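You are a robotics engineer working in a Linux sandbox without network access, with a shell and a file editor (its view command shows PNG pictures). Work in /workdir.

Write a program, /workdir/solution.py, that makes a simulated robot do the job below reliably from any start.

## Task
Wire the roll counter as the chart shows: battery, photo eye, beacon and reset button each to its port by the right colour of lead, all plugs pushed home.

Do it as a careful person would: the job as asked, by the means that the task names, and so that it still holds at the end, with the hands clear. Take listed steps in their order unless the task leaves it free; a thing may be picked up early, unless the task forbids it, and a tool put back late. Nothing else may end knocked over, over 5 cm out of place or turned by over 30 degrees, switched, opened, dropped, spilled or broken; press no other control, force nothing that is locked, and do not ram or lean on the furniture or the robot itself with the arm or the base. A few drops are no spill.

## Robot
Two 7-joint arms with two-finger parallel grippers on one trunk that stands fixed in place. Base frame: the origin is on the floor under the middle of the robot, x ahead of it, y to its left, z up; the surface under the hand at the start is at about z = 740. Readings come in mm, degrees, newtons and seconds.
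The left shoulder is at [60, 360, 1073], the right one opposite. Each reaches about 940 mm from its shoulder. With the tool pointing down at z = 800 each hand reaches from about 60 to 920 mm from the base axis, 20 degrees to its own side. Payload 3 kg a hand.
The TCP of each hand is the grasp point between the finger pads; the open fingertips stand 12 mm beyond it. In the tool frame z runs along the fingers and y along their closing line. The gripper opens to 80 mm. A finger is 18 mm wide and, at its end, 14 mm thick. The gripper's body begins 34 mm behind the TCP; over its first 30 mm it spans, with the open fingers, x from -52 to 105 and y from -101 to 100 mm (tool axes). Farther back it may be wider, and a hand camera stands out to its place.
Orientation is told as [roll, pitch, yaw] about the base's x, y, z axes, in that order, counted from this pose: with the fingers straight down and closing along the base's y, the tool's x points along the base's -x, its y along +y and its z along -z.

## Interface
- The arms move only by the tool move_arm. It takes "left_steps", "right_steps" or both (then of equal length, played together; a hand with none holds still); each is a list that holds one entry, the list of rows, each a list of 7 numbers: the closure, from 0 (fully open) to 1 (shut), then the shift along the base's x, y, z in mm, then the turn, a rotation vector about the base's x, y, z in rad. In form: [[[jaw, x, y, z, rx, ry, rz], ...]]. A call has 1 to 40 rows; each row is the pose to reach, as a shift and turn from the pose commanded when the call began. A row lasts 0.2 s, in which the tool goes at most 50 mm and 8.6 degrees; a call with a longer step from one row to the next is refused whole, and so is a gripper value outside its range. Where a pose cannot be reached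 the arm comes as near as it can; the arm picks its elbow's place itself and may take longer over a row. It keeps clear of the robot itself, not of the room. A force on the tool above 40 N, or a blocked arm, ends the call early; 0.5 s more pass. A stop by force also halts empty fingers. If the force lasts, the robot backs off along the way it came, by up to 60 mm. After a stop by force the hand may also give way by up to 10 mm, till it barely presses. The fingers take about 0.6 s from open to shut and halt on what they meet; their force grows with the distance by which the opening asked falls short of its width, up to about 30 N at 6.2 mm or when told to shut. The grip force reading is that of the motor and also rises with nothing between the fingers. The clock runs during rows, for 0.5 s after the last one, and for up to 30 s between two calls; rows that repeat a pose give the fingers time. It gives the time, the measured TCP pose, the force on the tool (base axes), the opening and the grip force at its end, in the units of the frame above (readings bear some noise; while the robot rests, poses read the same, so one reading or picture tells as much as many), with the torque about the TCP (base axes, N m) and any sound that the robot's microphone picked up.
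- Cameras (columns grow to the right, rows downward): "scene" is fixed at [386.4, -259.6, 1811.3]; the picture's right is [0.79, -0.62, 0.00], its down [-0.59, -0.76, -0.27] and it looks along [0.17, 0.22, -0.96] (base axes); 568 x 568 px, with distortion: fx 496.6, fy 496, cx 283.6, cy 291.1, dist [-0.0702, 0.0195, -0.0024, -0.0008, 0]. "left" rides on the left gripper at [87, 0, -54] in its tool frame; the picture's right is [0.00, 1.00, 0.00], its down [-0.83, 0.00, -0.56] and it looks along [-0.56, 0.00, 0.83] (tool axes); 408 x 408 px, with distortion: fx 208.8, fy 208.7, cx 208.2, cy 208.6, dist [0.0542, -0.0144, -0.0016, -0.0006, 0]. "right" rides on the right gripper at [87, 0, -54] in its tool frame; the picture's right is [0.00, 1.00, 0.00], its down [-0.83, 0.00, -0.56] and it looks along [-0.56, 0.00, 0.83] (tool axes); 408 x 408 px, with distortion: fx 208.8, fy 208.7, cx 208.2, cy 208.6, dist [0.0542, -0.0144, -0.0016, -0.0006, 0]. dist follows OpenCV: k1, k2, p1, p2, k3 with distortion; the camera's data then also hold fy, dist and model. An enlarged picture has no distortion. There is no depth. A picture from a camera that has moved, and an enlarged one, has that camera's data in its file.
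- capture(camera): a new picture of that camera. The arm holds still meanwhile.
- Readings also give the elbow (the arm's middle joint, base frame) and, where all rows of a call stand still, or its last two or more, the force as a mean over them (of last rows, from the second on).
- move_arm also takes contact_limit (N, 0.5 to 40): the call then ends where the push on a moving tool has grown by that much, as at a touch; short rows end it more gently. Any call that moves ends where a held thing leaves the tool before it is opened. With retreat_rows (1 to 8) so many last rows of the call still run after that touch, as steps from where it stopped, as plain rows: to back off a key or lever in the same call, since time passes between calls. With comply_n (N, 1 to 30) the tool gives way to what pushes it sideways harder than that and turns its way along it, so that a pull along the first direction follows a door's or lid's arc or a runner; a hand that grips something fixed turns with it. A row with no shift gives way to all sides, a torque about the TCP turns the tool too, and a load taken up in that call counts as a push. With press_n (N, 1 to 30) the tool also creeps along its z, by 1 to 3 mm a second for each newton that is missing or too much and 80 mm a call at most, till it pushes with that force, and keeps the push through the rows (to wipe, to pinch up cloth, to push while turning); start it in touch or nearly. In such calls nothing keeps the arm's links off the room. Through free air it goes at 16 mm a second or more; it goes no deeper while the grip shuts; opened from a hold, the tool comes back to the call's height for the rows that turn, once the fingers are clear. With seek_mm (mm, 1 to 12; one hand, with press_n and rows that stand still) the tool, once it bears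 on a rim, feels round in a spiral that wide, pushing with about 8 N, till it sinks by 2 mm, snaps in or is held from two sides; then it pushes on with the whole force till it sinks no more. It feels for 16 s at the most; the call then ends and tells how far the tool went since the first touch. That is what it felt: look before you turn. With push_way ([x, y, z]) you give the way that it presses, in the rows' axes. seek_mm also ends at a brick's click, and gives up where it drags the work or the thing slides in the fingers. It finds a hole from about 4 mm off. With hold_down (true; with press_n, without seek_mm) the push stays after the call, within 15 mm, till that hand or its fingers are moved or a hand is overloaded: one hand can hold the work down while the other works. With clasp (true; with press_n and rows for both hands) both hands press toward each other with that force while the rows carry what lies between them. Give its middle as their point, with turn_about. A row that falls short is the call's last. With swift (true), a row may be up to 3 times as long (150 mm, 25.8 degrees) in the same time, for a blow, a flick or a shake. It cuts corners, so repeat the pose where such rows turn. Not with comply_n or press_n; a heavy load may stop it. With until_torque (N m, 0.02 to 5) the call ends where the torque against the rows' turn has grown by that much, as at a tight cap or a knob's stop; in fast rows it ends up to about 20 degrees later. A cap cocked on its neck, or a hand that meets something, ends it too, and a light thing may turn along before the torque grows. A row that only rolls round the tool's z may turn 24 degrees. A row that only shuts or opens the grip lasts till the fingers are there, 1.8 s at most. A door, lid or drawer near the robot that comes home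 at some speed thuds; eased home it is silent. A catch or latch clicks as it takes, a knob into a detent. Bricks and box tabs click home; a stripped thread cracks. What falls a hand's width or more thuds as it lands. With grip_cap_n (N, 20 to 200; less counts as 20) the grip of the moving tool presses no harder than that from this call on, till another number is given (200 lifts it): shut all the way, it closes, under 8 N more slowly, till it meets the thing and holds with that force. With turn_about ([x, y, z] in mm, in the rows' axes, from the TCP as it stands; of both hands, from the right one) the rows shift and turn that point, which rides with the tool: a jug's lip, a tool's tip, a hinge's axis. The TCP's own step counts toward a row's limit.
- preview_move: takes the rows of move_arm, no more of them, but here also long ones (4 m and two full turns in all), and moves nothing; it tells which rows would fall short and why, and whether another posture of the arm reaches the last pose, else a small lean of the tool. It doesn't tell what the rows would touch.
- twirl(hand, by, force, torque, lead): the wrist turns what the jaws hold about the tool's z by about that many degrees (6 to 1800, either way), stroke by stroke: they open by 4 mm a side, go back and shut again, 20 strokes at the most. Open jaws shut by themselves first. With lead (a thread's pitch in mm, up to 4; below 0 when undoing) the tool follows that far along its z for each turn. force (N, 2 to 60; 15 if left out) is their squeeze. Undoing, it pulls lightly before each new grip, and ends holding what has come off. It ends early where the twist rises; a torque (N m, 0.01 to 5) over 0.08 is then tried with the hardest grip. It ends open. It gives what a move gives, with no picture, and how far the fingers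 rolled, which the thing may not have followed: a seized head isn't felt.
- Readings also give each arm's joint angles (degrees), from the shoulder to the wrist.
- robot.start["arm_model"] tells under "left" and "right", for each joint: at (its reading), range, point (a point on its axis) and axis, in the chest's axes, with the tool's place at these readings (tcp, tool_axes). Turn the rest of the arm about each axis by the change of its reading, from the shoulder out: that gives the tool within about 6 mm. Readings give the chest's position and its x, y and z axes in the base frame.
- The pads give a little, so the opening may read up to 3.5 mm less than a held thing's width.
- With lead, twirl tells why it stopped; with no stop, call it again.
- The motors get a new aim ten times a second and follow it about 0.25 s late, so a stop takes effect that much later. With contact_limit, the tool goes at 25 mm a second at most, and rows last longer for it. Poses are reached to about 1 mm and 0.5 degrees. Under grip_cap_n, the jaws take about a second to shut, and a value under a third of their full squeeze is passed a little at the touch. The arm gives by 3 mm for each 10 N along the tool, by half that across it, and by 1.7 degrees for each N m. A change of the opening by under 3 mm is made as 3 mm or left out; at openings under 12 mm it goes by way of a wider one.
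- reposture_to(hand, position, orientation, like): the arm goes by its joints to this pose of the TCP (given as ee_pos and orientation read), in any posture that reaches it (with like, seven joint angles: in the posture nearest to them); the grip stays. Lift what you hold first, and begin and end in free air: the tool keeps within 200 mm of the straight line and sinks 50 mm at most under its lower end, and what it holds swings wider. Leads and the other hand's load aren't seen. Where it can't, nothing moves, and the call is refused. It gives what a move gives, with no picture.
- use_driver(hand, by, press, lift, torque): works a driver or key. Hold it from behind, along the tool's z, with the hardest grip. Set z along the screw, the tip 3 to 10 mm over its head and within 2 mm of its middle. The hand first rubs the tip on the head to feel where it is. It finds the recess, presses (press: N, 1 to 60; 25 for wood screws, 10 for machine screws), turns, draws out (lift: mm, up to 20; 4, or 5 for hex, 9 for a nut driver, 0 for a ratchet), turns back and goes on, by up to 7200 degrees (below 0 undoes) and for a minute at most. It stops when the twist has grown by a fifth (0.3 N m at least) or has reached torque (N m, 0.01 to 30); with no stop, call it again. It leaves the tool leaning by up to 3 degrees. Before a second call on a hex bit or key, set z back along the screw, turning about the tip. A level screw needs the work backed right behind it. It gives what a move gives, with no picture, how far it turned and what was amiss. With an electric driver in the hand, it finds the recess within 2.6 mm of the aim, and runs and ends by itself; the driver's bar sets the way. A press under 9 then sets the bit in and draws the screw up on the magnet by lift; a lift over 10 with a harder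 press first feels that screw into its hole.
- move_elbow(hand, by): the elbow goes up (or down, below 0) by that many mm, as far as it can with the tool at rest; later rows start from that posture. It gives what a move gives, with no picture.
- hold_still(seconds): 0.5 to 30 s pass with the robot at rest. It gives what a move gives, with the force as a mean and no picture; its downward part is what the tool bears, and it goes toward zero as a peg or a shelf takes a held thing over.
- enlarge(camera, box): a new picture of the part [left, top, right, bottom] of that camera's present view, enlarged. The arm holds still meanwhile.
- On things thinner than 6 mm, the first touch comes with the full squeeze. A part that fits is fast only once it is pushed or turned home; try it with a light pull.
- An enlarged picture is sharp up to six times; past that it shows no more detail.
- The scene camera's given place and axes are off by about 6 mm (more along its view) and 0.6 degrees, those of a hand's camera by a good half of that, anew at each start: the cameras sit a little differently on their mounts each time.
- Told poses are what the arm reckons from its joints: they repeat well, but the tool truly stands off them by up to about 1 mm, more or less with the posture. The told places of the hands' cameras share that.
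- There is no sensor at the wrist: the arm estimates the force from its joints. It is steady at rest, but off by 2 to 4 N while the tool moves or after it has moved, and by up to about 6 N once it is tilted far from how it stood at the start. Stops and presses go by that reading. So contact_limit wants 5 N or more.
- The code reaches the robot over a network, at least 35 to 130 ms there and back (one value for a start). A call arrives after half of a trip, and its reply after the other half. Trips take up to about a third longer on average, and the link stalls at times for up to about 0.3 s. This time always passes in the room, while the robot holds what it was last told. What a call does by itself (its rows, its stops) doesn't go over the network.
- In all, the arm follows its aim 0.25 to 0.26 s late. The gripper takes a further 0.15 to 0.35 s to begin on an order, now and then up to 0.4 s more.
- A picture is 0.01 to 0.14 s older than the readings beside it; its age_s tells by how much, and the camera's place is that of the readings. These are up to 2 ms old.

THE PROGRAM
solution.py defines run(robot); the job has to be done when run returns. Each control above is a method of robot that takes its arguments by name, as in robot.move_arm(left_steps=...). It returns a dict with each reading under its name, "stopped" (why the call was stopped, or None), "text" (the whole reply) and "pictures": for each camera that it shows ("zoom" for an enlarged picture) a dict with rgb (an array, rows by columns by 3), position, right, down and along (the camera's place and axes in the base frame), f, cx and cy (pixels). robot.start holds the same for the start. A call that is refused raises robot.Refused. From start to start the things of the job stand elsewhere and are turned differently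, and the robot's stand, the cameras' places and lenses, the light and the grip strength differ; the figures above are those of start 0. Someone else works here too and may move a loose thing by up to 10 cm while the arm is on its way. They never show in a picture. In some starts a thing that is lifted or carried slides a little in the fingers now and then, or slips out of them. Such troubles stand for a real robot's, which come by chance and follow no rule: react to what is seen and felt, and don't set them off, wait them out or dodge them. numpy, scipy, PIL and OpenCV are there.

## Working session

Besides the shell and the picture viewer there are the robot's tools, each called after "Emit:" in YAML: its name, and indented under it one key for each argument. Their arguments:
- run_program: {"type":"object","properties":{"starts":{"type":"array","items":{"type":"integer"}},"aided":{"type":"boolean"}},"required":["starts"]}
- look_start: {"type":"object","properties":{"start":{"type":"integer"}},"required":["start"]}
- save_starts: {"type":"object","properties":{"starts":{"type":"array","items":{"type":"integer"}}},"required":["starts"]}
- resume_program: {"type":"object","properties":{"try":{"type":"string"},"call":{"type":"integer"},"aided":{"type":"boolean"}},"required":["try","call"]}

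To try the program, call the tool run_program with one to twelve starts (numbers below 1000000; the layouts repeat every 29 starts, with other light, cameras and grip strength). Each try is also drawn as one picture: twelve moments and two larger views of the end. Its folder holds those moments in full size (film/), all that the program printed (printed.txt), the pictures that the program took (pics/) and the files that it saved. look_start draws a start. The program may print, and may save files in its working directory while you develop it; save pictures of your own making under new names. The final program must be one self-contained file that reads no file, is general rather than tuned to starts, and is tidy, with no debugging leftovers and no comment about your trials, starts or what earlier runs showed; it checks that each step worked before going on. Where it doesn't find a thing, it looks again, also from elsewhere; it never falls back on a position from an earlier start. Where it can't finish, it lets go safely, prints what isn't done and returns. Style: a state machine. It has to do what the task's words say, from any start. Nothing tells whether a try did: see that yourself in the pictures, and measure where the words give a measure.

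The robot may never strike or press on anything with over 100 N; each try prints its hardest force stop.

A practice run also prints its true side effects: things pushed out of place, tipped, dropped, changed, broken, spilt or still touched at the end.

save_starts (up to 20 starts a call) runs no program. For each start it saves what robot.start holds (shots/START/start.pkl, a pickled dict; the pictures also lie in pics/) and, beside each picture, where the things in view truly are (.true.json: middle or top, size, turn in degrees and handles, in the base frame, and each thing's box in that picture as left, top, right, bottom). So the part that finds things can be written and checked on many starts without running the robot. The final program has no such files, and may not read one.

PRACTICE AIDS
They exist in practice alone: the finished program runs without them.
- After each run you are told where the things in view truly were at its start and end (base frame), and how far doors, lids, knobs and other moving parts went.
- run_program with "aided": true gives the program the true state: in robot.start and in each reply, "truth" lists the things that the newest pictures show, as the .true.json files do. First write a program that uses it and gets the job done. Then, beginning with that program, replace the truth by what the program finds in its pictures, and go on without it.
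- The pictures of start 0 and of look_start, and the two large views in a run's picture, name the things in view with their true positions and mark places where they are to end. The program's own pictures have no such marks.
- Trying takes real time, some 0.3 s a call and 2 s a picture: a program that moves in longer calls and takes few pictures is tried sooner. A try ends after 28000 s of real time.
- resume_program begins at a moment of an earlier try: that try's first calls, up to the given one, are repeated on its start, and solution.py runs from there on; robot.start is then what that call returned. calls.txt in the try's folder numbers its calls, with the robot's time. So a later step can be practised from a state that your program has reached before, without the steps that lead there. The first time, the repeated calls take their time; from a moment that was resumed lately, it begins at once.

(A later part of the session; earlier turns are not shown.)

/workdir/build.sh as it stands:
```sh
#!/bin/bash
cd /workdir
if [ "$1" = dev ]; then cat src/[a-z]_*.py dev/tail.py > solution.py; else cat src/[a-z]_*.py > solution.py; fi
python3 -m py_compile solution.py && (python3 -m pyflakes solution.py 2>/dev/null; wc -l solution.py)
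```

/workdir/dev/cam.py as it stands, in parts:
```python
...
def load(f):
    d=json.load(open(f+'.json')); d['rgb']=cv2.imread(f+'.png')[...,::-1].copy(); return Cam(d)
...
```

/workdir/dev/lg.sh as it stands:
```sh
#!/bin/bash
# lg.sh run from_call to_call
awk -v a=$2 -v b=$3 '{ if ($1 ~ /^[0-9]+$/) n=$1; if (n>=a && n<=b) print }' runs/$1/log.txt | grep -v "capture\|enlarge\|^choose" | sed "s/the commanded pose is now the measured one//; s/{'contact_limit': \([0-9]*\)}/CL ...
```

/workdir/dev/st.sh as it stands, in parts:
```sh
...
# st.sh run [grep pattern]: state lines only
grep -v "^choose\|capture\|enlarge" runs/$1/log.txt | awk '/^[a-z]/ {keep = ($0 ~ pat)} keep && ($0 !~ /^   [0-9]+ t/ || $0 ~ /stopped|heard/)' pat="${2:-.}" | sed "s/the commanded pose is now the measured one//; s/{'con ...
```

View /workdir/view/a.png

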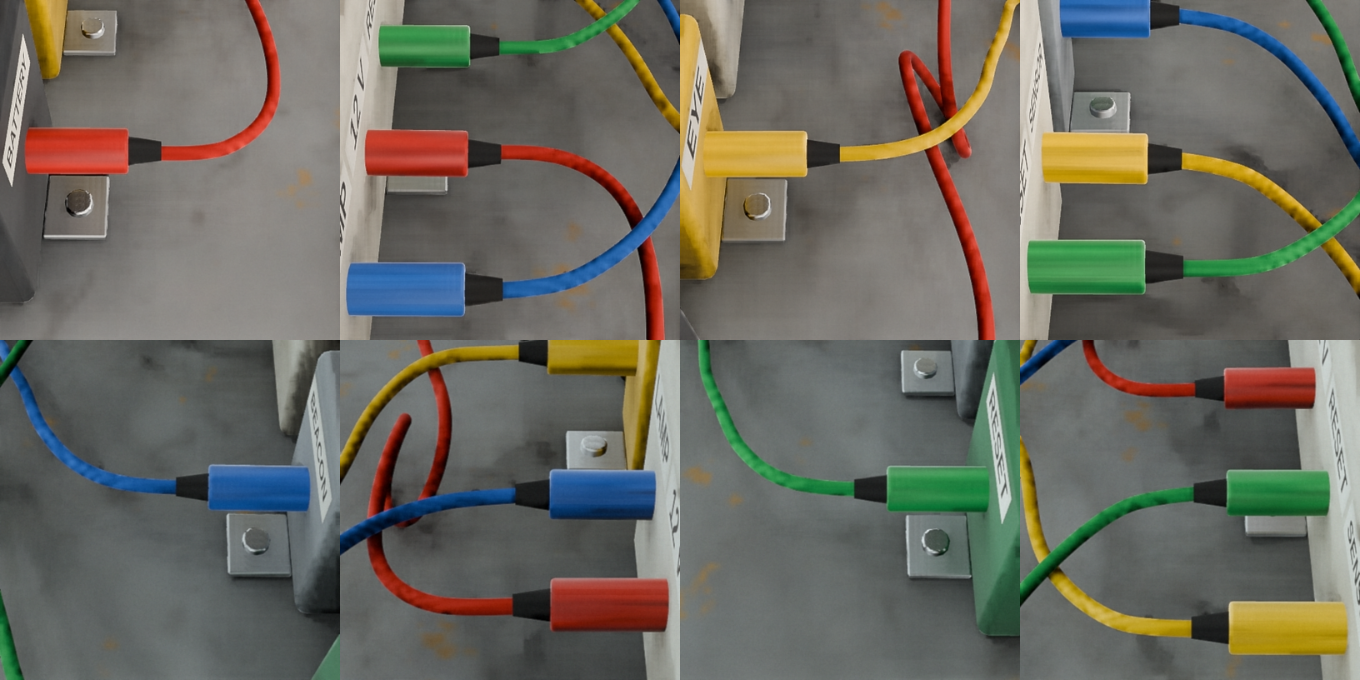

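```bash
cd /workdir && ./build.sh dev
```

```text
1359 solution.py
```

Emit:
run_program:
  starts: [502666]
  aided: true

```text
start 502666: the program ran to its end; ended at 331 s after 240 calls; force stops 0; side effects: none; picture: runs/019_start502666/film.png
truly, at the start (base frame, mm): blue lead middle [791.0, -485.0, 743.0]; blue plug middle [877.0, -403.0, 747.0], turned -57.0 degrees; blue plug middle [900.0, -440.0, 747.0], turned -57.0 degrees; red lead middle [723.0, 308.0, 743.0]; red plug middle [835.0, 338.0, 747.0], turned -86.0 degrees; red plug middle [838.0, 294.0, 747.0], turned -86.0 degrees; green lead middle [791.0, -266.0, 743.0]; green plug middle [908.0, -240.0, 747.0], turned -120.0 degrees; green plug middle [886.0, -278.0, 747.0], turned -120.0 degrees; yellow lead middle [794.0, 392.0, 743.0]; yellow plug middle [904.0, 435.0, 747.0], turned -79.0 degrees; yellow plug middle [912.0, 392.0, 747.0], turned -79.0 degrees
truly, at the end (base frame, mm): blue lead middle [610.0, -37.0, 769.0]; blue plug middle [697.0, -143.0, 780.0], turned -90.0 degrees; blue plug middle [697.0, 68.0, 780.0], turned -90.0 degrees; red lead middle [614.0, 119.0, 765.0]; red plug middle [695.0, 23.0, 780.0], turned -90.0 degrees; red plug middle [695.0, 225.0, 780.0], turned -89.0 degrees; green lead middle [616.0, -119.0, 764.0]; green plug middle [705.0, -225.0, 780.0], turned -90.0 degrees; green plug middle [705.0, -22.0, 780.0], turned -90.0 degrees; yellow lead middle [601.0, 48.0, 768.0]; yellow plug middle [697.0, -67.0, 780.0], turned -91.0 degrees; yellow plug middle [697.0, 143.0, 780.0], turned -90.0 degrees
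sDspci spci spci spci spci spci sDspci spci vvvvvvvv 8 t 331.0
```

```bash
cd /workdir && ./build.sh && md5sum solution.py dev/final_018.py; grep -B7 -A5 "passed its limit" runs/019_start502666/log.txt | grep -v "capture\|enlarge" | sed "s/the commanded pose is now the measured one//; s/  */ /g" | cut -c1-220; diff <(cut -d' ' -f1,4 runs/018_start502666/calls.txt) <(cut -d' ' -f1,4 runs/019_start502666/calls.txt) | head -5
```

```text
1296 solution.py
9d0cc6fc80b2ca6ffbd3f1546ef2f3c1  solution.py
9d0cc6fc80b2ca6ffbd3f1546ef2f3c1  dev/final_018.py
92,93c92,93
< 92 move_arm
< 93 enlarge
---
> 92 enlarge
```

```bash
cd /workdir && dev/lg.sh 019_start502666 84 99 170; paste <(sed -n 84,99p runs/018_start502666/calls.txt) <(sed -n 84,99p runs/019_start502666/calls.txt); diff <(cut -d' ' -f4 runs/018_start502666/calls.txt) <(cut -d' ' -f4 runs/019_start502666/calls.txt)
```

```text
 take [194. 389.9 16.6 25. 10.2] open 32 thick 14.0
 86 t103.9 l 5r [194.3 390. 38. 25.6 10.4] F [0.2, -0.8, -1.8] w 31.5 g 0.1 
 87 t105.3 l 1r [193.7 390.5 16.6 24.9 9.8] F [0.5, -1.3, -1.5] w 31.5 g 0.0 CL8 
 88 t106.7 l 2r [193.7 390.3 16.2 24.9 9.8] F [0.8, -0.3, -2.2] w 12.6 g 40.0 
carry yellow photo eye t106.7 truth (195 434 7 y11 t90) (203 393 7 y10 t91)
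 89 t111.0 l 19r [ 55.4 439.7 410. 24.9 0.3] F [-0.6, -1.4, -1.7] w 12.6 g 40.2 
 90 t116.0 l 22r [-52.4 152.7 43.9 24.9 -0. ] F [-0.8, -0.6, -1.3] w 12.6 g 40.5 
aim yellow photo eye t116.0 truth (-66 358 7 y49 t90) (-43 154 35 y1 t91)
 91 t116.9 l 2r [-51.5 153.4 44. 24.9 -0. ] F [-0.2, -1.6, -1.6] w 12.6 g 40.1 
 held pitch -1.2 centre [ 9. 1.1 -10.1]
insert yellow photo eye t116.9 truth (-66 358 7 y49 t90) (-42 154 35 y1 t91)
 93 t118.1 l 3r [-44.2 142.9 50. 26.3 0.1] F [0.2, -1.2, -1.2] w 12.6 g 40.0 
 94 t121.3 l 13r [-23.1 141.9 48.9 25.6 -0.1] F [-22.5, 1.9, 0.0] w 12.6 g 39.7 heard: snap
 95 t123.0 l 2r [-23.2 142. 48.9 25.6 -0.1] F [-0.3, -1.2, -1.5] w 23.4 g 0.0 
 96 t123.8 l 1r [-27.5 143.1 61.4 26.3 -0.1] F [-0.3, -1.1, -2.3] w 23.4 g 0.1 
 97 t124.7 l 2r [-27.7 143.2 151. 26.3 -0. ] F [1.1, -1.4, -0.9] w 23.4 g 0.0 
survey yellow SENSOR t124.7 truth (-67 358 7 y49 t90) (-14 143 40 y0 t90)
 98 t126.5 l 6r [-109.5 329.2 249. 0.2 -0.1] F [-1.3, -0.7, -0.8] w 79.5 g 0.1 
 99 t127.2 l 1r [-109.7 329.4 249.5 0.1 -0. ] F [-0.6, -1.1, 1.0] w 79.5 g 0.0 
84 102.5 s enlarge	84 101.6 s enlarge
85 103.0 s preview_move	85 102.2 s preview_move
86 104.5 s move_arm	86 103.9 s move_arm
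87 106.2 s move_arm	87 105.3 s move_arm
88 107.7 s move_arm	88 106.7 s move_arm
89 109.1 s move_arm	89 111.0 s move_arm
90 113.4 s move_arm	90 116.0 s move_arm
91 118.4 s move_arm	91 116.9 s move_arm
92 119.3 s move_arm	92 117.0 s enlarge
93 119.5 s enlarge	93 118.1 s move_arm
94 120.7 s move_arm	94 121.3 s move_arm
95 123.8 s move_arm	95 123.0 s move_arm
96 126.0 s move_arm	96 123.8 s move_arm
97 126.7 s move_arm	97 124.7 s move_arm
98 127.7 s move_arm	98 126.5 s move_arm
99 129.4 s move_arm	99 127.2 s move_arm
92d91
< move_arm
185a185
> move_arm
```

Emit:
run_program:
  starts: [310621,419199,562143,801099,186199,493885,222626,609034,280088]

```text
start 310621: the program ran to its end; ended at 396 s after 279 calls; force stops 0; side effects: none; picture: runs/020_start310621/film.png
truly, at the start (base frame, mm): blue lead middle [802.0, -288.0, 743.0]; blue plug middle [893.0, -213.0, 747.0], turned -62.0 degrees; blue plug middle [914.0, -252.0, 747.0], turned -62.0 degrees; red lead middle [751.0, 394.0, 743.0]; red plug middle [857.0, 434.0, 747.0], turned -75.0 degrees; red plug middle [868.0, 392.0, 747.0], turned -75.0 degrees; green lead middle [606.0, -149.0, 743.0]; green plug middle [721.0, -201.0, 747.0], turned -125.0 degrees; green plug middle [696.0, -237.0, 747.0], turned -125.0 degrees; yellow lead middle [586.0, 493.0, 743.0]; yellow plug middle [673.0, 572.0, 747.0], turned -59.0 degrees; yellow plug middle [696.0, 535.0, 747.0], turned -59.0 degrees
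truly, at the end (base frame, mm): blue lead middle [613.0, 63.0, 765.0]; blue plug middle [697.0, -43.0, 780.0], turned -90.0 degrees; blue plug middle [697.0, 167.0, 780.0], turned -90.0 degrees; red lead middle [613.0, 221.0, 761.0]; red plug middle [695.0, 123.0, 780.0], turned -90.0 degrees; red plug middle [695.0, 325.0, 780.0], turned -90.0 degrees; green lead middle [612.0, -23.0, 766.0]; green plug middle [705.0, -125.0, 780.0], turned -90.0 degrees; green plug middle [705.0, 78.0, 780.0], turned -90.0 degrees; yellow lead middle [615.0, 138.0, 764.0]; yellow plug middle [697.0, 33.0, 780.0], turned -90.0 degrees; yellow plug middle [697.0, 243.0, 780.0], turned -90.0 degrees

start 419199: the program ran to its end; ended at 377 s after 275 calls; force stops 0; side effects: none; picture: runs/020_start419199/film.png
truly, at the start (base frame, mm): blue lead middle [558.0, -489.0, 743.0]; blue plug middle [674.0, -464.0, 747.0], turned -89.0 degrees; blue plug middle [675.0, -508.0, 747.0], turned -89.0 degrees; red lead middle [787.0, 255.0, 743.0]; red plug middle [896.0, 215.0, 747.0], turned -121.0 degrees; red plug middle [873.0, 177.0, 747.0], turned -121.0 degrees; green lead middle [585.0, -360.0, 743.0]; green plug middle [709.0, -341.0, 747.0], turned -91.0 degrees; green plug middle [708.0, -385.0, 747.0], turned -91.0 degrees; yellow lead middle [782.0, 315.0, 743.0]; yellow plug middle [872.0, 314.0, 747.0], turned -66.0 degrees; yellow plug middle [890.0, 274.0, 747.0], turned -66.0 degrees
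truly, at the end (base frame, mm): blue lead middle [612.0, -87.0, 766.0]; blue plug middle [697.0, -193.0, 780.0], turned -90.0 degrees; blue plug middle [697.0, 18.0, 780.0], turned -90.0 degrees; red lead middle [612.0, 74.0, 763.0]; red plug middle [695.0, -27.0, 780.0], turned -90.0 degrees; red plug middle [695.0, 175.0, 780.0], turned -90.0 degrees; green lead middle [608.0, -173.0, 769.0]; green plug middle [705.0, -275.0, 780.0], turned -90.0 degrees; green plug middle [705.0, -72.0, 780.0], turned -90.0 degrees; yellow lead middle [617.0, -16.0, 767.0]; yellow plug middle [697.0, -117.0, 780.0], turned -90.0 degrees; yellow plug middle [697.0, 93.0, 780.0], turned -89.0 degrees

start 562143: the program ran to its end; ended at 371 s after 266 calls; force stops 0; side effects: none; picture: runs/020_start562143/film.png
truly, at the start (base frame, mm): blue lead middle [700.0, -374.0, 743.0]; blue plug middle [814.0, -407.0, 747.0], turned -117.0 degrees; blue plug middle [794.0, -446.0, 747.0], turned -117.0 degrees; red lead middle [771.0, 278.0, 743.0]; red plug middle [871.0, 283.0, 747.0], turned -74.0 degrees; red plug middle [883.0, 241.0, 747.0], turned -74.0 degrees; green lead middle [567.0, -333.0, 744.0]; green plug middle [690.0, -305.0, 747.0], turned -88.0 degrees; green plug middle [691.0, -350.0, 748.0], turned -87.0 degrees; yellow lead middle [603.0, 379.0, 743.0]; yellow plug middle [708.0, 431.0, 747.0], turned -75.0 degrees; yellow plug middle [720.0, 389.0, 747.0], turned -75.0 degrees
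truly, at the end (base frame, mm): blue lead middle [611.0, -37.0, 768.0]; blue plug middle [697.0, -143.0, 780.0], turned -90.0 degrees; blue plug middle [697.0, 67.0, 780.0], turned -90.0 degrees; red lead middle [615.0, 122.0, 761.0]; red plug middle [695.0, 22.0, 780.0], turned -90.0 degrees; red plug middle [695.0, 225.0, 780.0], turned -90.0 degrees; green lead middle [611.0, -123.0, 767.0]; green plug middle [705.0, -225.0, 780.0], turned -90.0 degrees; green plug middle [705.0, -22.0, 780.0], turned -90.0 degrees; yellow lead middle [612.0, 38.0, 766.0]; yellow plug middle [697.0, -67.0, 780.0], turned -90.0 degrees; yellow plug middle [697.0, 143.0, 780.0], turned -90.0 degrees

start 801099: the program ran to its end; ended at 370 s after 271 calls; force stops 0; side effects: none; picture: runs/020_start801099/film.png
truly, at the start (base frame, mm): blue lead middle [813.0, -393.0, 744.0]; blue plug middle [905.0, -324.0, 747.0], turned -57.0 degrees; blue plug middle [929.0, -361.0, 747.0], turned -57.0 degrees; red lead middle [570.0, 351.0, 743.0]; red plug middle [686.0, 340.0, 747.0], turned -106.0 degrees; red plug middle [674.0, 298.0, 747.0], turned -106.0 degrees; green lead middle [698.0, -361.0, 743.0]; green plug middle [822.0, -336.0, 747.0], turned -89.0 degrees; green plug middle [822.0, -380.0, 747.0], turned -89.0 degrees; yellow lead middle [628.0, 443.0, 743.0]; yellow plug middle [746.0, 455.0, 747.0], turned -95.0 degrees; yellow plug middle [742.0, 412.0, 747.0], turned -95.0 degrees
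truly, at the end (base frame, mm): blue lead middle [612.0, -39.0, 768.0]; blue plug middle [697.0, -143.0, 780.0], turned -90.0 degrees; blue plug middle [697.0, 68.0, 780.0], turned -90.0 degrees; red lead middle [621.0, 119.0, 763.0]; red plug middle [695.0, 23.0, 780.0], turned -90.0 degrees; red plug middle [695.0, 225.0, 780.0], turned -90.0 degrees; green lead middle [611.0, -122.0, 766.0]; green plug middle [705.0, -225.0, 780.0], turned -90.0 degrees; green plug middle [705.0, -22.0, 780.0], turned -90.0 degrees; yellow lead middle [600.0, 53.0, 767.0]; yellow plug middle [697.0, -67.0, 780.0], turned -90.0 degrees; yellow plug middle [697.0, 143.0, 780.0], turned -90.0 degrees

start 186199: the program ran to its end; ended at 372 s after 270 calls; force stops 0; side effects: none; picture: runs/020_start186199/film.png
truly, at the start (base frame, mm): blue lead middle [764.0, -319.0, 743.0]; blue plug middle [866.0, -258.0, 747.0], turned -70.0 degrees; blue plug middle [880.0, -300.0, 747.0], turned -70.0 degrees; red lead middle [777.0, 318.0, 743.0]; red plug middle [893.0, 314.0, 747.0], turned -103.0 degrees; red plug middle [883.0, 271.0, 747.0], turned -103.0 degrees; green lead middle [684.0, -393.0, 744.0]; green plug middle [782.0, -314.0, 747.0], turned -56.0 degrees; green plug middle [799.0, -347.0, 747.0], turned -59.0 degrees; yellow lead middle [709.0, 454.0, 743.0]; yellow plug middle [825.0, 474.0, 747.0], turned -91.0 degrees; yellow plug middle [824.0, 430.0, 747.0], turned -91.0 degrees
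truly, at the end (base frame, mm): blue lead middle [618.0, -35.0, 767.0]; blue plug middle [697.0, -143.0, 780.0], turned -90.0 degrees; blue plug middle [697.0, 68.0, 780.0], turned -89.0 degrees; red lead middle [615.0, 120.0, 765.0]; red plug middle [695.0, 23.0, 780.0], turned -90.0 degrees; red plug middle [695.0, 225.0, 780.0], turned -90.0 degrees; green lead middle [631.0, -108.0, 774.0]; green plug middle [705.0, -23.0, 780.0], turned -89.0 degrees; green plug middle [705.0, -224.0, 780.0], turned 89.0 degrees; yellow lead middle [602.0, 47.0, 767.0]; yellow plug middle [697.0, -67.0, 780.0], turned -90.0 degrees; yellow plug middle [697.0, 143.0, 780.0], turned -90.0 degrees

start 493885: the program ran to its end; ended at 409 s after 292 calls; force stops 0; side effects: none; picture: runs/020_start493885/film.png
truly, at the start (base frame, mm): blue lead middle [770.0, -465.0, 744.0]; blue plug middle [889.0, -449.0, 747.0], turned -93.0 degrees; blue plug middle [882.0, -491.0, 747.0], turned -91.0 degrees; red lead middle [593.0, 277.0, 743.0]; red plug middle [703.0, 242.0, 747.0], turned -119.0 degrees; red plug middle [682.0, 203.0, 747.0], turned -119.0 degrees; green lead middle [749.0, -427.0, 744.0]; green plug middle [860.0, -365.0, 747.0], turned -70.0 degrees; green plug middle [873.0, -407.0, 747.0], turned -71.0 degrees; yellow lead middle [802.0, 222.0, 743.0]; yellow plug middle [884.0, 305.0, 747.0], turned -54.0 degrees; yellow plug middle [910.0, 270.0, 747.0], turned -54.0 degrees
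truly, at the end (base frame, mm): blue lead middle [612.0, -137.0, 769.0]; blue plug middle [697.0, -243.0, 780.0], turned -90.0 degrees; blue plug middle [697.0, -32.0, 780.0], turned -90.0 degrees; red lead middle [614.0, 23.0, 760.0]; red plug middle [694.0, -77.0, 779.0], turned -90.0 degrees; red plug middle [695.0, 125.0, 780.0], turned -90.0 degrees; green lead middle [616.0, -229.0, 769.0]; green plug middle [705.0, -122.0, 780.0], turned 90.0 degrees; green plug middle [705.0, -325.0, 780.0], turned 90.0 degrees; yellow lead middle [608.0, -60.0, 769.0]; yellow plug middle [697.0, -167.0, 780.0], turned -91.0 degrees; yellow plug middle [697.0, 43.0, 780.0], turned -89.0 degrees

start 222626: the program ran to its end; ended at 343 s after 245 calls; force stops 0; side effects: none; picture: runs/020_start222626/film.png
truly, at the start (base frame, mm): blue lead middle [534.0, -443.0, 742.0]; blue plug middle [650.0, -421.0, 747.0], turned -90.0 degrees; blue plug middle [650.0, -465.0, 747.0], turned -90.0 degrees; red lead middle [546.0, 300.0, 743.0]; red plug middle [660.0, 281.0, 747.0], turned -110.0 degrees; red plug middle [644.0, 240.0, 747.0], turned -110.0 degrees; green lead middle [773.0, -428.0, 743.0]; green plug middle [856.0, -333.0, 747.0], turned -51.0 degrees; green plug middle [883.0, -368.0, 747.0], turned -51.0 degrees; yellow lead middle [685.0, 323.0, 743.0]; yellow plug middle [803.0, 330.0, 747.0], turned -97.0 degrees; yellow plug middle [798.0, 287.0, 747.0], turned -97.0 degrees
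truly, at the end (base frame, mm): blue lead middle [610.0, -37.0, 769.0]; blue plug middle [697.0, -143.0, 780.0], turned -90.0 degrees; blue plug middle [697.0, 68.0, 780.0], turned -90.0 degrees; red lead middle [614.0, 120.0, 765.0]; red plug middle [695.0, 23.0, 780.0], turned -90.0 degrees; red plug middle [695.0, 225.0, 780.0], turned -89.0 degrees; green lead middle [613.0, -122.0, 765.0]; green plug middle [705.0, -225.0, 780.0], turned -90.0 degrees; green plug middle [705.0, -22.0, 780.0], turned -90.0 degrees; yellow lead middle [600.0, 48.0, 767.0]; yellow plug middle [697.0, -67.0, 780.0], turned -91.0 degrees; yellow plug middle [697.0, 143.0, 780.0], turned -90.0 degrees

start 609034: the program ran to its end; ended at 356 s after 258 calls; force stops 0; side effects: none; picture: runs/020_start609034/film.png
truly, at the start (base frame, mm): blue lead middle [768.0, -453.0, 743.0]; blue plug middle [879.0, -415.0, 747.0], turned -82.0 degrees; blue plug middle [886.0, -458.0, 747.0], turned -82.0 degrees; red lead middle [605.0, 277.0, 743.0]; red plug middle [699.0, 344.0, 747.0], turned -65.0 degrees; red plug middle [717.0, 304.0, 747.0], turned -65.0 degrees; green lead middle [668.0, -299.0, 743.0]; green plug middle [793.0, -286.0, 747.0], turned -94.0 degrees; green plug middle [789.0, -330.0, 747.0], turned -94.0 degrees; yellow lead middle [715.0, 429.0, 743.0]; yellow plug middle [828.0, 396.0, 747.0], turned -117.0 degrees; yellow plug middle [809.0, 357.0, 747.0], turned -117.0 degrees
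truly, at the end (base frame, mm): blue lead middle [612.0, -36.0, 767.0]; blue plug middle [697.0, -143.0, 780.0], turned -91.0 degrees; blue plug middle [697.0, 68.0, 780.0], turned -90.0 degrees; red lead middle [614.0, 120.0, 765.0]; red plug middle [695.0, 23.0, 780.0], turned -90.0 degrees; red plug middle [695.0, 225.0, 780.0], turned -90.0 degrees; green lead middle [605.0, -126.0, 770.0]; green plug middle [705.0, -225.0, 780.0], turned -90.0 degrees; green plug middle [705.0, -22.0, 780.0], turned -90.0 degrees; yellow lead middle [600.0, 47.0, 767.0]; yellow plug middle [697.0, -67.0, 780.0], turned -90.0 degrees; yellow plug middle [697.0, 143.0, 780.0], turned -90.0 degrees

start 280088: the program ran to its end; ended at 442 s after 304 calls; force stops 0; side effects: none; picture: runs/020_start280088/film.png
truly, at the start (base frame, mm): blue lead middle [782.0, -412.0, 743.0]; blue plug middle [891.0, -367.0, 747.0], turned -78.0 degrees; blue plug middle [900.0, -410.0, 747.0], turned -78.0 degrees; red lead middle [831.0, 287.0, 744.0]; red plug middle [917.0, 342.0, 747.0], turned -69.0 degrees; red plug middle [932.0, 302.0, 747.0], turned -69.0 degrees; green lead middle [690.0, -301.0, 743.0]; green plug middle [815.0, -281.0, 747.0], turned -91.0 degrees; green plug middle [814.0, -325.0, 747.0], turned -91.0 degrees; yellow lead middle [737.0, 440.0, 743.0]; yellow plug middle [823.0, 521.0, 747.0], turned -57.0 degrees; yellow plug middle [846.0, 484.0, 747.0], turned -57.0 degrees
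truly, at the end (base frame, mm): blue lead middle [612.0, 13.0, 771.0]; blue plug middle [697.0, -93.0, 780.0], turned -90.0 degrees; blue plug middle [697.0, 118.0, 780.0], turned -90.0 degrees; red lead middle [611.0, 158.0, 769.0]; red plug middle [695.0, 73.0, 780.0], turned -90.0 degrees; red plug middle [695.0, 275.0, 780.0], turned -90.0 degrees; green lead middle [608.0, -73.0, 769.0]; green plug middle [705.0, -175.0, 780.0], turned -90.0 degrees; green plug middle [705.0, 28.0, 780.0], turned -90.0 degrees; yellow lead middle [607.0, 92.0, 778.0]; yellow plug middle [697.0, -17.0, 780.0], turned -90.0 degrees; yellow plug middle [697.0, 193.0, 780.0], turned -90.0 degrees
```

```bash
cd /workdir; cat runs/020*/printed.txt | head; cat > dev/ends.py <<'EOF'
import glob,os,cv2,sys,numpy as np
rows=[]
for r in sys.argv[2:]:
    F=sorted(glob.glob(f'/workdir/runs/{r}/pics/*zoom*.png'),key=lambda f:int(os.path.basename(f).split('_')[0]))[-8:]
    s=int(sys.argv[1]); ims=[cv2.resize(cv2.imread(f)[::-1,::-1],(s,s),interpolation=cv2.INTER_AREA) for f in F]
    rows+=[np.hstack(ims[:4]),np.hstack(ims[4:])] if s>200 else [np.hstack(ims)]
cv2.imwrite('/workdir/view/a.png',np.vstack(rows))
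EOF
python3 dev/ends.py 360 020_start493885; md5sum solution.py
```

```text
9d0cc6fc80b2ca6ffbd3f1546ef2f3c1  solution.py
```

View /workdir/view/a.png

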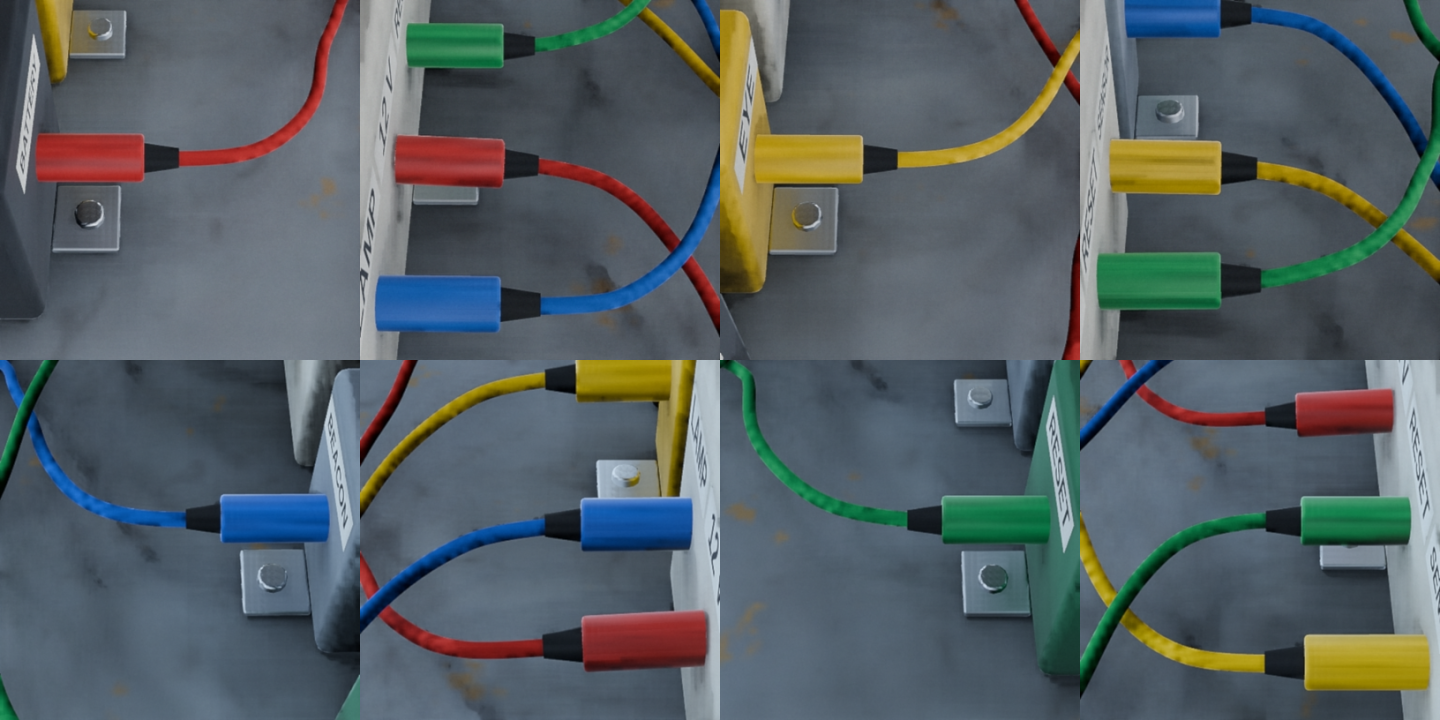

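Emit:
run_program:
  starts: [475502,4946,630108,81344,435169,622821,264913,387135]

```text
start 475502: the program ran to its end; ended at 509 s after 349 calls; force stops 0; side effects: none; picture: runs/021_start475502/film.png
truly, at the start (base frame, mm): blue lead middle [651.0, -547.0, 743.0]; blue plug middle [768.0, -527.0, 747.0], turned -91.0 degrees; blue plug middle [767.0, -570.0, 747.0], turned -91.0 degrees; red lead middle [670.0, 227.0, 743.0]; red plug middle [785.0, 237.0, 747.0], turned -96.0 degrees; red plug middle [781.0, 193.0, 747.0], turned -96.0 degrees; green lead middle [779.0, -367.0, 743.0]; green plug middle [883.0, -312.0, 747.0], turned -113.0 degrees; green plug middle [865.0, -353.0, 747.0], turned -113.0 degrees; yellow lead middle [792.0, 267.0, 743.0]; yellow plug middle [866.0, 233.0, 747.0], turned -79.0 degrees; yellow plug middle [874.0, 189.0, 747.0], turned -79.0 degrees
truly, at the end (base frame, mm): blue lead middle [610.0, -138.0, 769.0]; blue plug middle [697.0, -243.0, 780.0], turned -90.0 degrees; blue plug middle [697.0, -33.0, 780.0], turned -90.0 degrees; red lead middle [614.0, 24.0, 761.0]; red plug middle [695.0, -77.0, 780.0], turned -91.0 degrees; red plug middle [695.0, 125.0, 780.0], turned -89.0 degrees; green lead middle [619.0, -225.0, 767.0]; green plug middle [705.0, -325.0, 780.0], turned -90.0 degrees; green plug middle [705.0, -122.0, 780.0], turned -90.0 degrees; yellow lead middle [623.0, -59.0, 765.0]; yellow plug middle [697.0, -167.0, 780.0], turned -90.0 degrees; yellow plug middle [697.0, 43.0, 780.0], turned -90.0 degrees

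start 4946: the program ran to its end; ended at 462 s after 329 calls; force stops 0; side effects: none; picture: runs/021_start4946/film.png
truly, at the start (base frame, mm): blue lead middle [591.0, -362.0, 743.0]; blue plug middle [703.0, -325.0, 747.0], turned -83.0 degrees; blue plug middle [709.0, -369.0, 747.0], turned -83.0 degrees; red lead middle [720.0, 389.0, 743.0]; red plug middle [834.0, 410.0, 747.0], turned -89.0 degrees; red plug middle [833.0, 366.0, 747.0], turned -90.0 degrees; green lead middle [697.0, -287.0, 743.0]; green plug middle [805.0, -229.0, 747.0], turned -65.0 degrees; green plug middle [824.0, -269.0, 747.0], turned -65.0 degrees; yellow lead middle [680.0, 408.0, 745.0]; yellow plug middle [759.0, 499.0, 747.0], turned -51.0 degrees; yellow plug middle [785.0, 458.0, 747.0], turned -52.0 degrees
truly, at the end (base frame, mm): blue lead middle [610.0, 13.0, 769.0]; blue plug middle [697.0, -93.0, 780.0], turned -90.0 degrees; blue plug middle [697.0, 118.0, 780.0], turned -90.0 degrees; red lead middle [617.0, 169.0, 766.0]; red plug middle [695.0, 73.0, 780.0], turned -90.0 degrees; red plug middle [695.0, 275.0, 780.0], turned -90.0 degrees; green lead middle [609.0, -75.0, 770.0]; green plug middle [705.0, -175.0, 780.0], turned -90.0 degrees; green plug middle [705.0, 28.0, 780.0], turned -90.0 degrees; yellow lead middle [602.0, 96.0, 769.0]; yellow plug middle [697.0, -17.0, 780.0], turned -90.0 degrees; yellow plug middle [697.0, 193.0, 780.0], turned -90.0 degrees

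start 630108: the program ran to its end; ended at 361 s after 258 calls; force stops 0; side effects: none; picture: runs/021_start630108/film.png
truly, at the start (base frame, mm): blue lead middle [637.0, -393.0, 743.0]; blue plug middle [747.0, -351.0, 747.0], turned -79.0 degrees; blue plug middle [755.0, -394.0, 747.0], turned -79.0 degrees; red lead middle [745.0, 395.0, 743.0]; red plug middle [859.0, 377.0, 747.0], turned -110.0 degrees; red plug middle [844.0, 336.0, 747.0], turned -110.0 degrees; green lead middle [698.0, -341.0, 744.0]; green plug middle [781.0, -250.0, 747.0], turned -53.0 degrees; green plug middle [812.0, -283.0, 747.0], turned -54.0 degrees; yellow lead middle [678.0, 514.0, 743.0]; yellow plug middle [795.0, 497.0, 747.0], turned -109.0 degrees; yellow plug middle [780.0, 456.0, 747.0], turned -109.0 degrees
truly, at the end (base frame, mm): blue lead middle [612.0, 13.0, 768.0]; blue plug middle [697.0, -93.0, 780.0], turned -90.0 degrees; blue plug middle [697.0, 117.0, 780.0], turned -90.0 degrees; red lead middle [616.0, 169.0, 765.0]; red plug middle [695.0, 73.0, 780.0], turned -90.0 degrees; red plug middle [695.0, 275.0, 780.0], turned -90.0 degrees; green lead middle [610.0, -73.0, 767.0]; green plug middle [705.0, -175.0, 780.0], turned -90.0 degrees; green plug middle [705.0, 28.0, 780.0], turned -90.0 degrees; yellow lead middle [601.0, 96.0, 768.0]; yellow plug middle [697.0, -17.0, 780.0], turned -90.0 degrees; yellow plug middle [697.0, 193.0, 780.0], turned -90.0 degrees

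start 81344: the program ran to its end; ended at 333 s after 244 calls; force stops 1, the hardest at 40 N; side effects: none; picture: runs/021_start81344/film.png
truly, at the start (base frame, mm): blue lead middle [622.0, -494.0, 743.0]; blue plug middle [739.0, -476.0, 747.0], turned -92.0 degrees; blue plug middle [737.0, -520.0, 747.0], turned -92.0 degrees; red lead middle [572.0, 238.0, 743.0]; red plug middle [673.0, 295.0, 747.0], turned -71.0 degrees; red plug middle [687.0, 253.0, 747.0], turned -71.0 degrees; green lead middle [806.0, -314.0, 743.0]; green plug middle [925.0, -284.0, 747.0], turned -116.0 degrees; green plug middle [905.0, -324.0, 747.0], turned -116.0 degrees; yellow lead middle [623.0, 452.0, 743.0]; yellow plug middle [733.0, 410.0, 747.0], turned -121.0 degrees; yellow plug middle [710.0, 373.0, 747.0], turned -121.0 degrees
truly, at the end (base frame, mm): blue lead middle [609.0, -87.0, 769.0]; blue plug middle [696.0, -193.0, 780.0], turned -90.0 degrees; blue plug middle [697.0, 18.0, 780.0], turned -90.0 degrees; red lead middle [616.0, 72.0, 762.0]; red plug middle [695.0, -27.0, 780.0], turned -90.0 degrees; red plug middle [695.0, 175.0, 780.0], turned -90.0 degrees; green lead middle [615.0, -168.0, 766.0]; green plug middle [705.0, -275.0, 780.0], turned -90.0 degrees; green plug middle [705.0, -72.0, 780.0], turned -90.0 degrees; yellow lead middle [612.0, -11.0, 766.0]; yellow plug middle [697.0, -117.0, 780.0], turned -90.0 degrees; yellow plug middle [697.0, 93.0, 780.0], turned -90.0 degrees

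start 435169: the program ran to its end; ended at 447 s after 303 calls; force stops 0; side effects: none; picture: runs/021_start435169/film.png
truly, at the start (base frame, mm): blue lead middle [628.0, -430.0, 743.0]; blue plug middle [745.0, -412.0, 747.0], turned -92.0 degrees; blue plug middle [744.0, -456.0, 747.0], turned -92.0 degrees; red lead middle [771.0, 275.0, 743.0]; red plug middle [865.0, 292.0, 747.0], turned -62.0 degrees; red plug middle [886.0, 253.0, 747.0], turned -62.0 degrees; green lead middle [754.0, -288.0, 743.0]; green plug middle [881.0, -304.0, 747.0], turned -125.0 degrees; green plug middle [855.0, -340.0, 747.0], turned -125.0 degrees; yellow lead middle [701.0, 388.0, 743.0]; yellow plug middle [786.0, 471.0, 747.0], turned -56.0 degrees; yellow plug middle [810.0, 434.0, 747.0], turned -56.0 degrees
truly, at the end (base frame, mm): blue lead middle [610.0, -37.0, 769.0]; blue plug middle [697.0, -143.0, 780.0], turned -90.0 degrees; blue plug middle [697.0, 67.0, 780.0], turned -90.0 degrees; red lead middle [618.0, 119.0, 768.0]; red plug middle [695.0, 23.0, 780.0], turned -90.0 degrees; red plug middle [695.0, 225.0, 780.0], turned -89.0 degrees; green lead middle [614.0, -118.0, 765.0]; green plug middle [705.0, -225.0, 780.0], turned -90.0 degrees; green plug middle [705.0, -22.0, 780.0], turned -90.0 degrees; yellow lead middle [602.0, 45.0, 768.0]; yellow plug middle [697.0, -67.0, 780.0], turned -90.0 degrees; yellow plug middle [697.0, 143.0, 780.0], turned -90.0 degrees

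start 622821: the program ran to its end; ended at 856 s after 591 calls; force stops 0; side effects: none; picture: runs/021_start622821/film.png
truly, at the start (base frame, mm): blue lead middle [797.0, -304.0, 743.0]; blue plug middle [907.0, -260.0, 747.0], turned -79.0 degrees; blue plug middle [915.0, -303.0, 747.0], turned -79.0 degrees; red lead middle [744.0, 446.0, 743.0]; red plug middle [855.0, 478.0, 747.0], turned -84.0 degrees; red plug middle [860.0, 435.0, 747.0], turned -84.0 degrees; green lead middle [601.0, -238.0, 743.0]; green plug middle [722.0, -202.0, 747.0], turned -84.0 degrees; green plug middle [727.0, -246.0, 747.0], turned -84.0 degrees; yellow lead middle [579.0, 551.0, 743.0]; yellow plug middle [697.0, 562.0, 747.0], turned -95.0 degrees; yellow plug middle [693.0, 518.0, 747.0], turned -95.0 degrees
truly, at the end (base frame, mm): blue lead middle [609.0, 62.0, 770.0]; blue plug middle [697.0, -43.0, 780.0], turned -90.0 degrees; blue plug middle [697.0, 167.0, 780.0], turned -90.0 degrees; red lead middle [618.0, 218.0, 767.0]; red plug middle [695.0, 122.0, 780.0], turned 90.0 degrees; red plug middle [695.0, 325.0, 780.0], turned -89.0 degrees; green lead middle [611.0, -23.0, 767.0]; green plug middle [705.0, -125.0, 780.0], turned -90.0 degrees; green plug middle [705.0, 78.0, 780.0], turned -90.0 degrees; yellow lead middle [601.0, 147.0, 768.0]; yellow plug middle [697.0, 33.0, 780.0], turned -90.0 degrees; yellow plug middle [697.0, 243.0, 780.0], turned -90.0 degrees

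start 264913: the program ran to its end; ended at 335 s after 250 calls; force stops 0; side effects: none; picture: runs/021_start264913/film.png
truly, at the start (base frame, mm): blue lead middle [744.0, -500.0, 743.0]; blue plug middle [861.0, -501.0, 747.0], turned -100.0 degrees; blue plug middle [855.0, -543.0, 747.0], turned -102.0 degrees; red lead middle [563.0, 275.0, 743.0]; red plug middle [667.0, 231.0, 747.0], turned -121.0 degrees; red plug middle [648.0, 194.0, 747.0], turned -125.0 degrees; green lead middle [713.0, -401.0, 743.0]; green plug middle [848.0, -414.0, 747.0], turned -100.0 degrees; green plug middle [819.0, -445.0, 747.0], turned -100.0 degrees; yellow lead middle [606.0, 343.0, 743.0]; yellow plug middle [725.0, 332.0, 747.0], turned -103.0 degrees; yellow plug middle [712.0, 299.0, 747.0], turned -105.0 degrees
truly, at the end (base frame, mm): blue lead middle [609.0, -138.0, 770.0]; blue plug middle [697.0, -243.0, 780.0], turned -90.0 degrees; blue plug middle [697.0, -33.0, 780.0], turned -90.0 degrees; red lead middle [614.0, 22.0, 761.0]; red plug middle [695.0, -77.0, 780.0], turned -90.0 degrees; red plug middle [695.0, 125.0, 780.0], turned -90.0 degrees; green lead middle [611.0, -222.0, 767.0]; green plug middle [705.0, -325.0, 780.0], turned -90.0 degrees; green plug middle [705.0, -122.0, 780.0], turned -90.0 degrees; yellow lead middle [608.0, -60.0, 769.0]; yellow plug middle [697.0, -167.0, 780.0], turned -90.0 degrees; yellow plug middle [697.0, 43.0, 780.0], turned -89.0 degrees

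start 387135: the program ran to its end; ended at 387 s after 263 calls; force stops 0; side effects: none; picture: runs/021_start387135/film.png
truly, at the start (base frame, mm): blue lead middle [616.0, -457.0, 743.0]; blue plug middle [728.0, -494.0, 747.0], turned -119.0 degrees; blue plug middle [707.0, -532.0, 747.0], turned -119.0 degrees; red lead middle [596.0, 190.0, 743.0]; red plug middle [693.0, 254.0, 747.0], turned -68.0 degrees; red plug middle [710.0, 213.0, 747.0], turned -68.0 degrees; green lead middle [783.0, -447.0, 743.0]; green plug middle [885.0, -380.0, 747.0], turned -67.0 degrees; green plug middle [902.0, -421.0, 747.0], turned -67.0 degrees; yellow lead middle [761.0, 264.0, 743.0]; yellow plug middle [868.0, 224.0, 747.0], turned -115.0 degrees; yellow plug middle [850.0, 184.0, 747.0], turned -115.0 degrees
truly, at the end (base frame, mm): blue lead middle [612.0, -137.0, 767.0]; blue plug middle [697.0, -243.0, 780.0], turned -90.0 degrees; blue plug middle [697.0, -32.0, 780.0], turned -90.0 degrees; red lead middle [614.0, 23.0, 761.0]; red plug middle [695.0, -77.0, 780.0], turned -90.0 degrees; red plug middle [695.0, 125.0, 780.0], turned -90.0 degrees; green lead middle [609.0, -230.0, 774.0]; green plug middle [705.0, -325.0, 780.0], turned -90.0 degrees; green plug middle [705.0, -122.0, 780.0], turned -90.0 degrees; yellow lead middle [612.0, -63.0, 766.0]; yellow plug middle [697.0, -167.0, 780.0], turned -90.0 degrees; yellow plug middle [697.0, 43.0, 780.0], turned -89.0 degrees
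```

```bash
cd /workdir; cat runs/021*/printed.txt | head; python3 - <<'EOF'
import glob,os,cv2,json,numpy as np
F=sorted(glob.glob('/workdir/runs/021_start622821/pics/*.png'),key=lambda f:int(os.path.basename(f).split('_')[0]))
out=[]
for a,b in zip(F,F[1:]):
    if 'zoom' in b and 'zoom' not in a:
        im=cv2.resize(cv2.imread(b)[::-1,::-1],(200,200),interpolation=cv2.INTER_AREA).copy()
        cv2.putText(im,os.path.basename(b)[:3]+' '+os.path.basename(a)[4:5],(3,14),0,.45,(0,255,255),1); out.append(im)
print(len(out))
while len(out)%8: out.append(out[0]*0)
cv2.imwrite('/workdir/view/a.png',np.vstack([np.hstack(out[i:i+8]) for i in range(0,len(out),8)]))
EOF
```

```text
30
```

View /workdir/view/a.png

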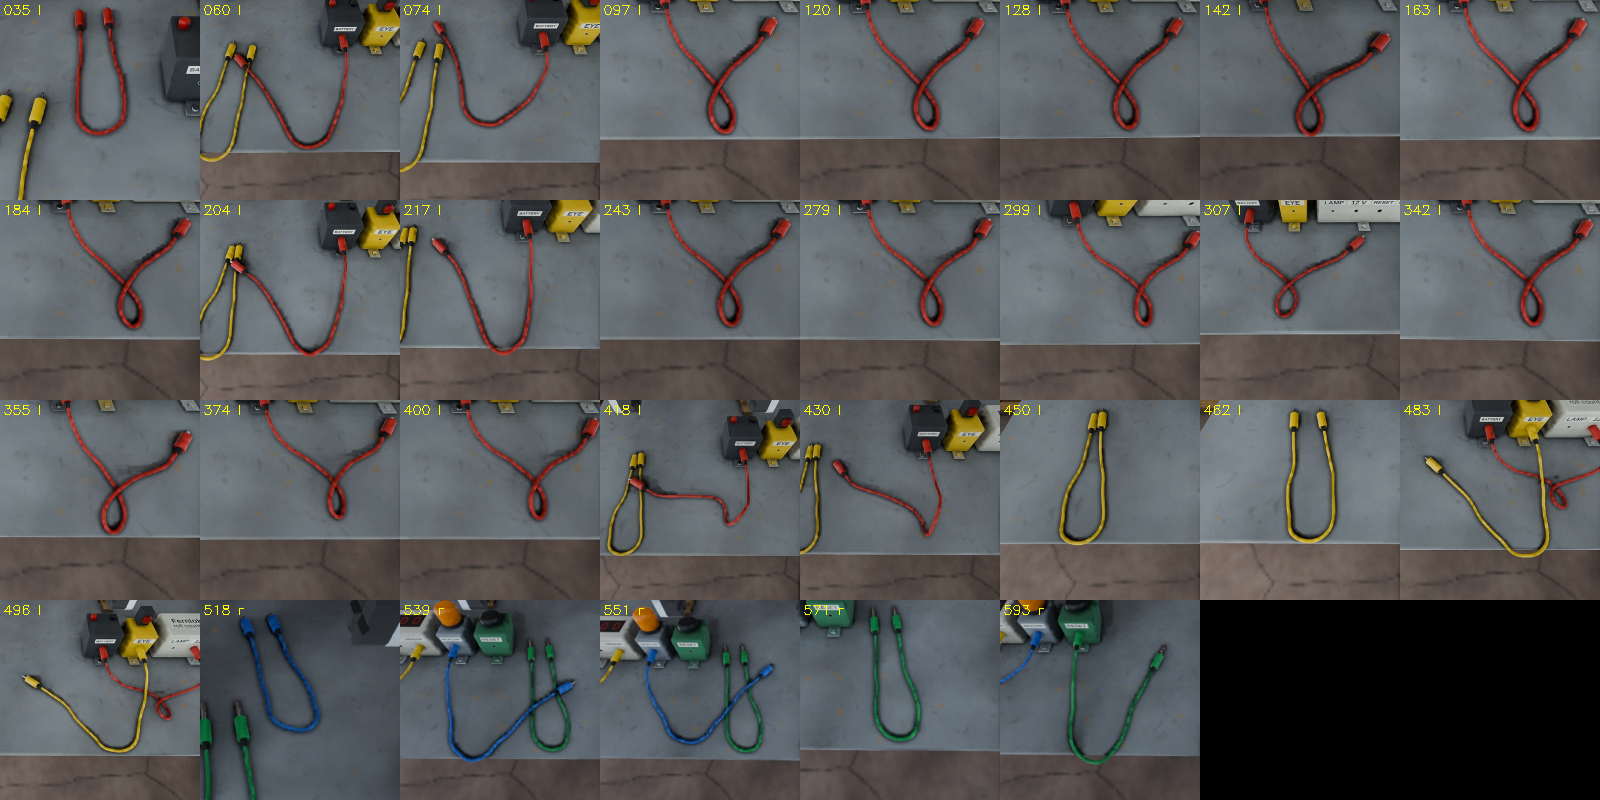

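```bash
cd /workdir && sed -n 70,135p runs/021_start622821/calls.txt | awk '{printf "%s:%s:%s  ", $1,$2,substr($4,1,4)}'; echo; python3 - <<'EOF'
import glob,os,cv2,json,numpy as np
F=sorted(glob.glob('/workdir/runs/021_start622821/pics/*zoom*.png'),key=lambda f:int(os.path.basename(f).split('_')[0]))
out=[]
for b in F:
    d=json.load(open(b[:-4]+'.json'))
    n=int(os.path.basename(b).split('_')[0])
    if d['position'][2]<900 and n<450 and d['f']>1000:
        im=cv2.resize(cv2.imread(b)[::-1,::-1],(250,250),interpolation=cv2.INTER_AREA).copy()
        cv2.putText(im,os.path.basename(b)[:3],(3,14),0,.45,(0,255,255),1); out.append(im)
print(len(out))
while len(out)%6: out.append(out[0]*0)
cv2.imwrite('/workdir/view/a.png',np.vstack([np.hstack(out[i:i+6]) for i in range(0,len(out),6)]))
EOF
```

```text
70:90.4:move  71:91.3:move  72:91.4:enla  73:92.3:move  74:94.2:move  75:95.3:move  76:97.0:move  77:98.2:move  78:100.3:move  79:101.1:move  80:101.1:capt  81:101.8:enla  82:102.3:prev  83:104.3:move  84:104.3:enla  85:104.9:prev  86:106.4:move  87:107.8:move  88:109.6:move  89:111.8:move  90:112.7:move  91:112.8:enla  92:113.8:move  93:115.6:move  94:116.7:move  95:117.8:move  96:119.0:move  97:121.9:move  98:123.4:move  99:123.4:capt  100:124.3:enla  101:124.9:prev  102:126.9:move  103:127.0:enla  104:129.5:move  105:130.2:move  106:130.3:capt  107:131.1:enla  108:133.3:prev  109:136.1:move  110:137.4:move  111:138.8:move  112:140.3:move  113:141.4:move  114:143.0:move  115:144.2:move  116:146.1:move  117:146.8:move  118:146.9:capt  119:147.7:enla  120:148.4:prev  121:150.5:move  122:150.6:enla  123:151.3:prev  124:152.8:move  125:154.2:move  126:155.7:move  127:158.5:move  128:159.4:move  129:159.5:enla  130:160.4:move  131:162.3:move  132:163.4:move  133:165.6:move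  134:167.2:move  135:169.4:move  
20
```

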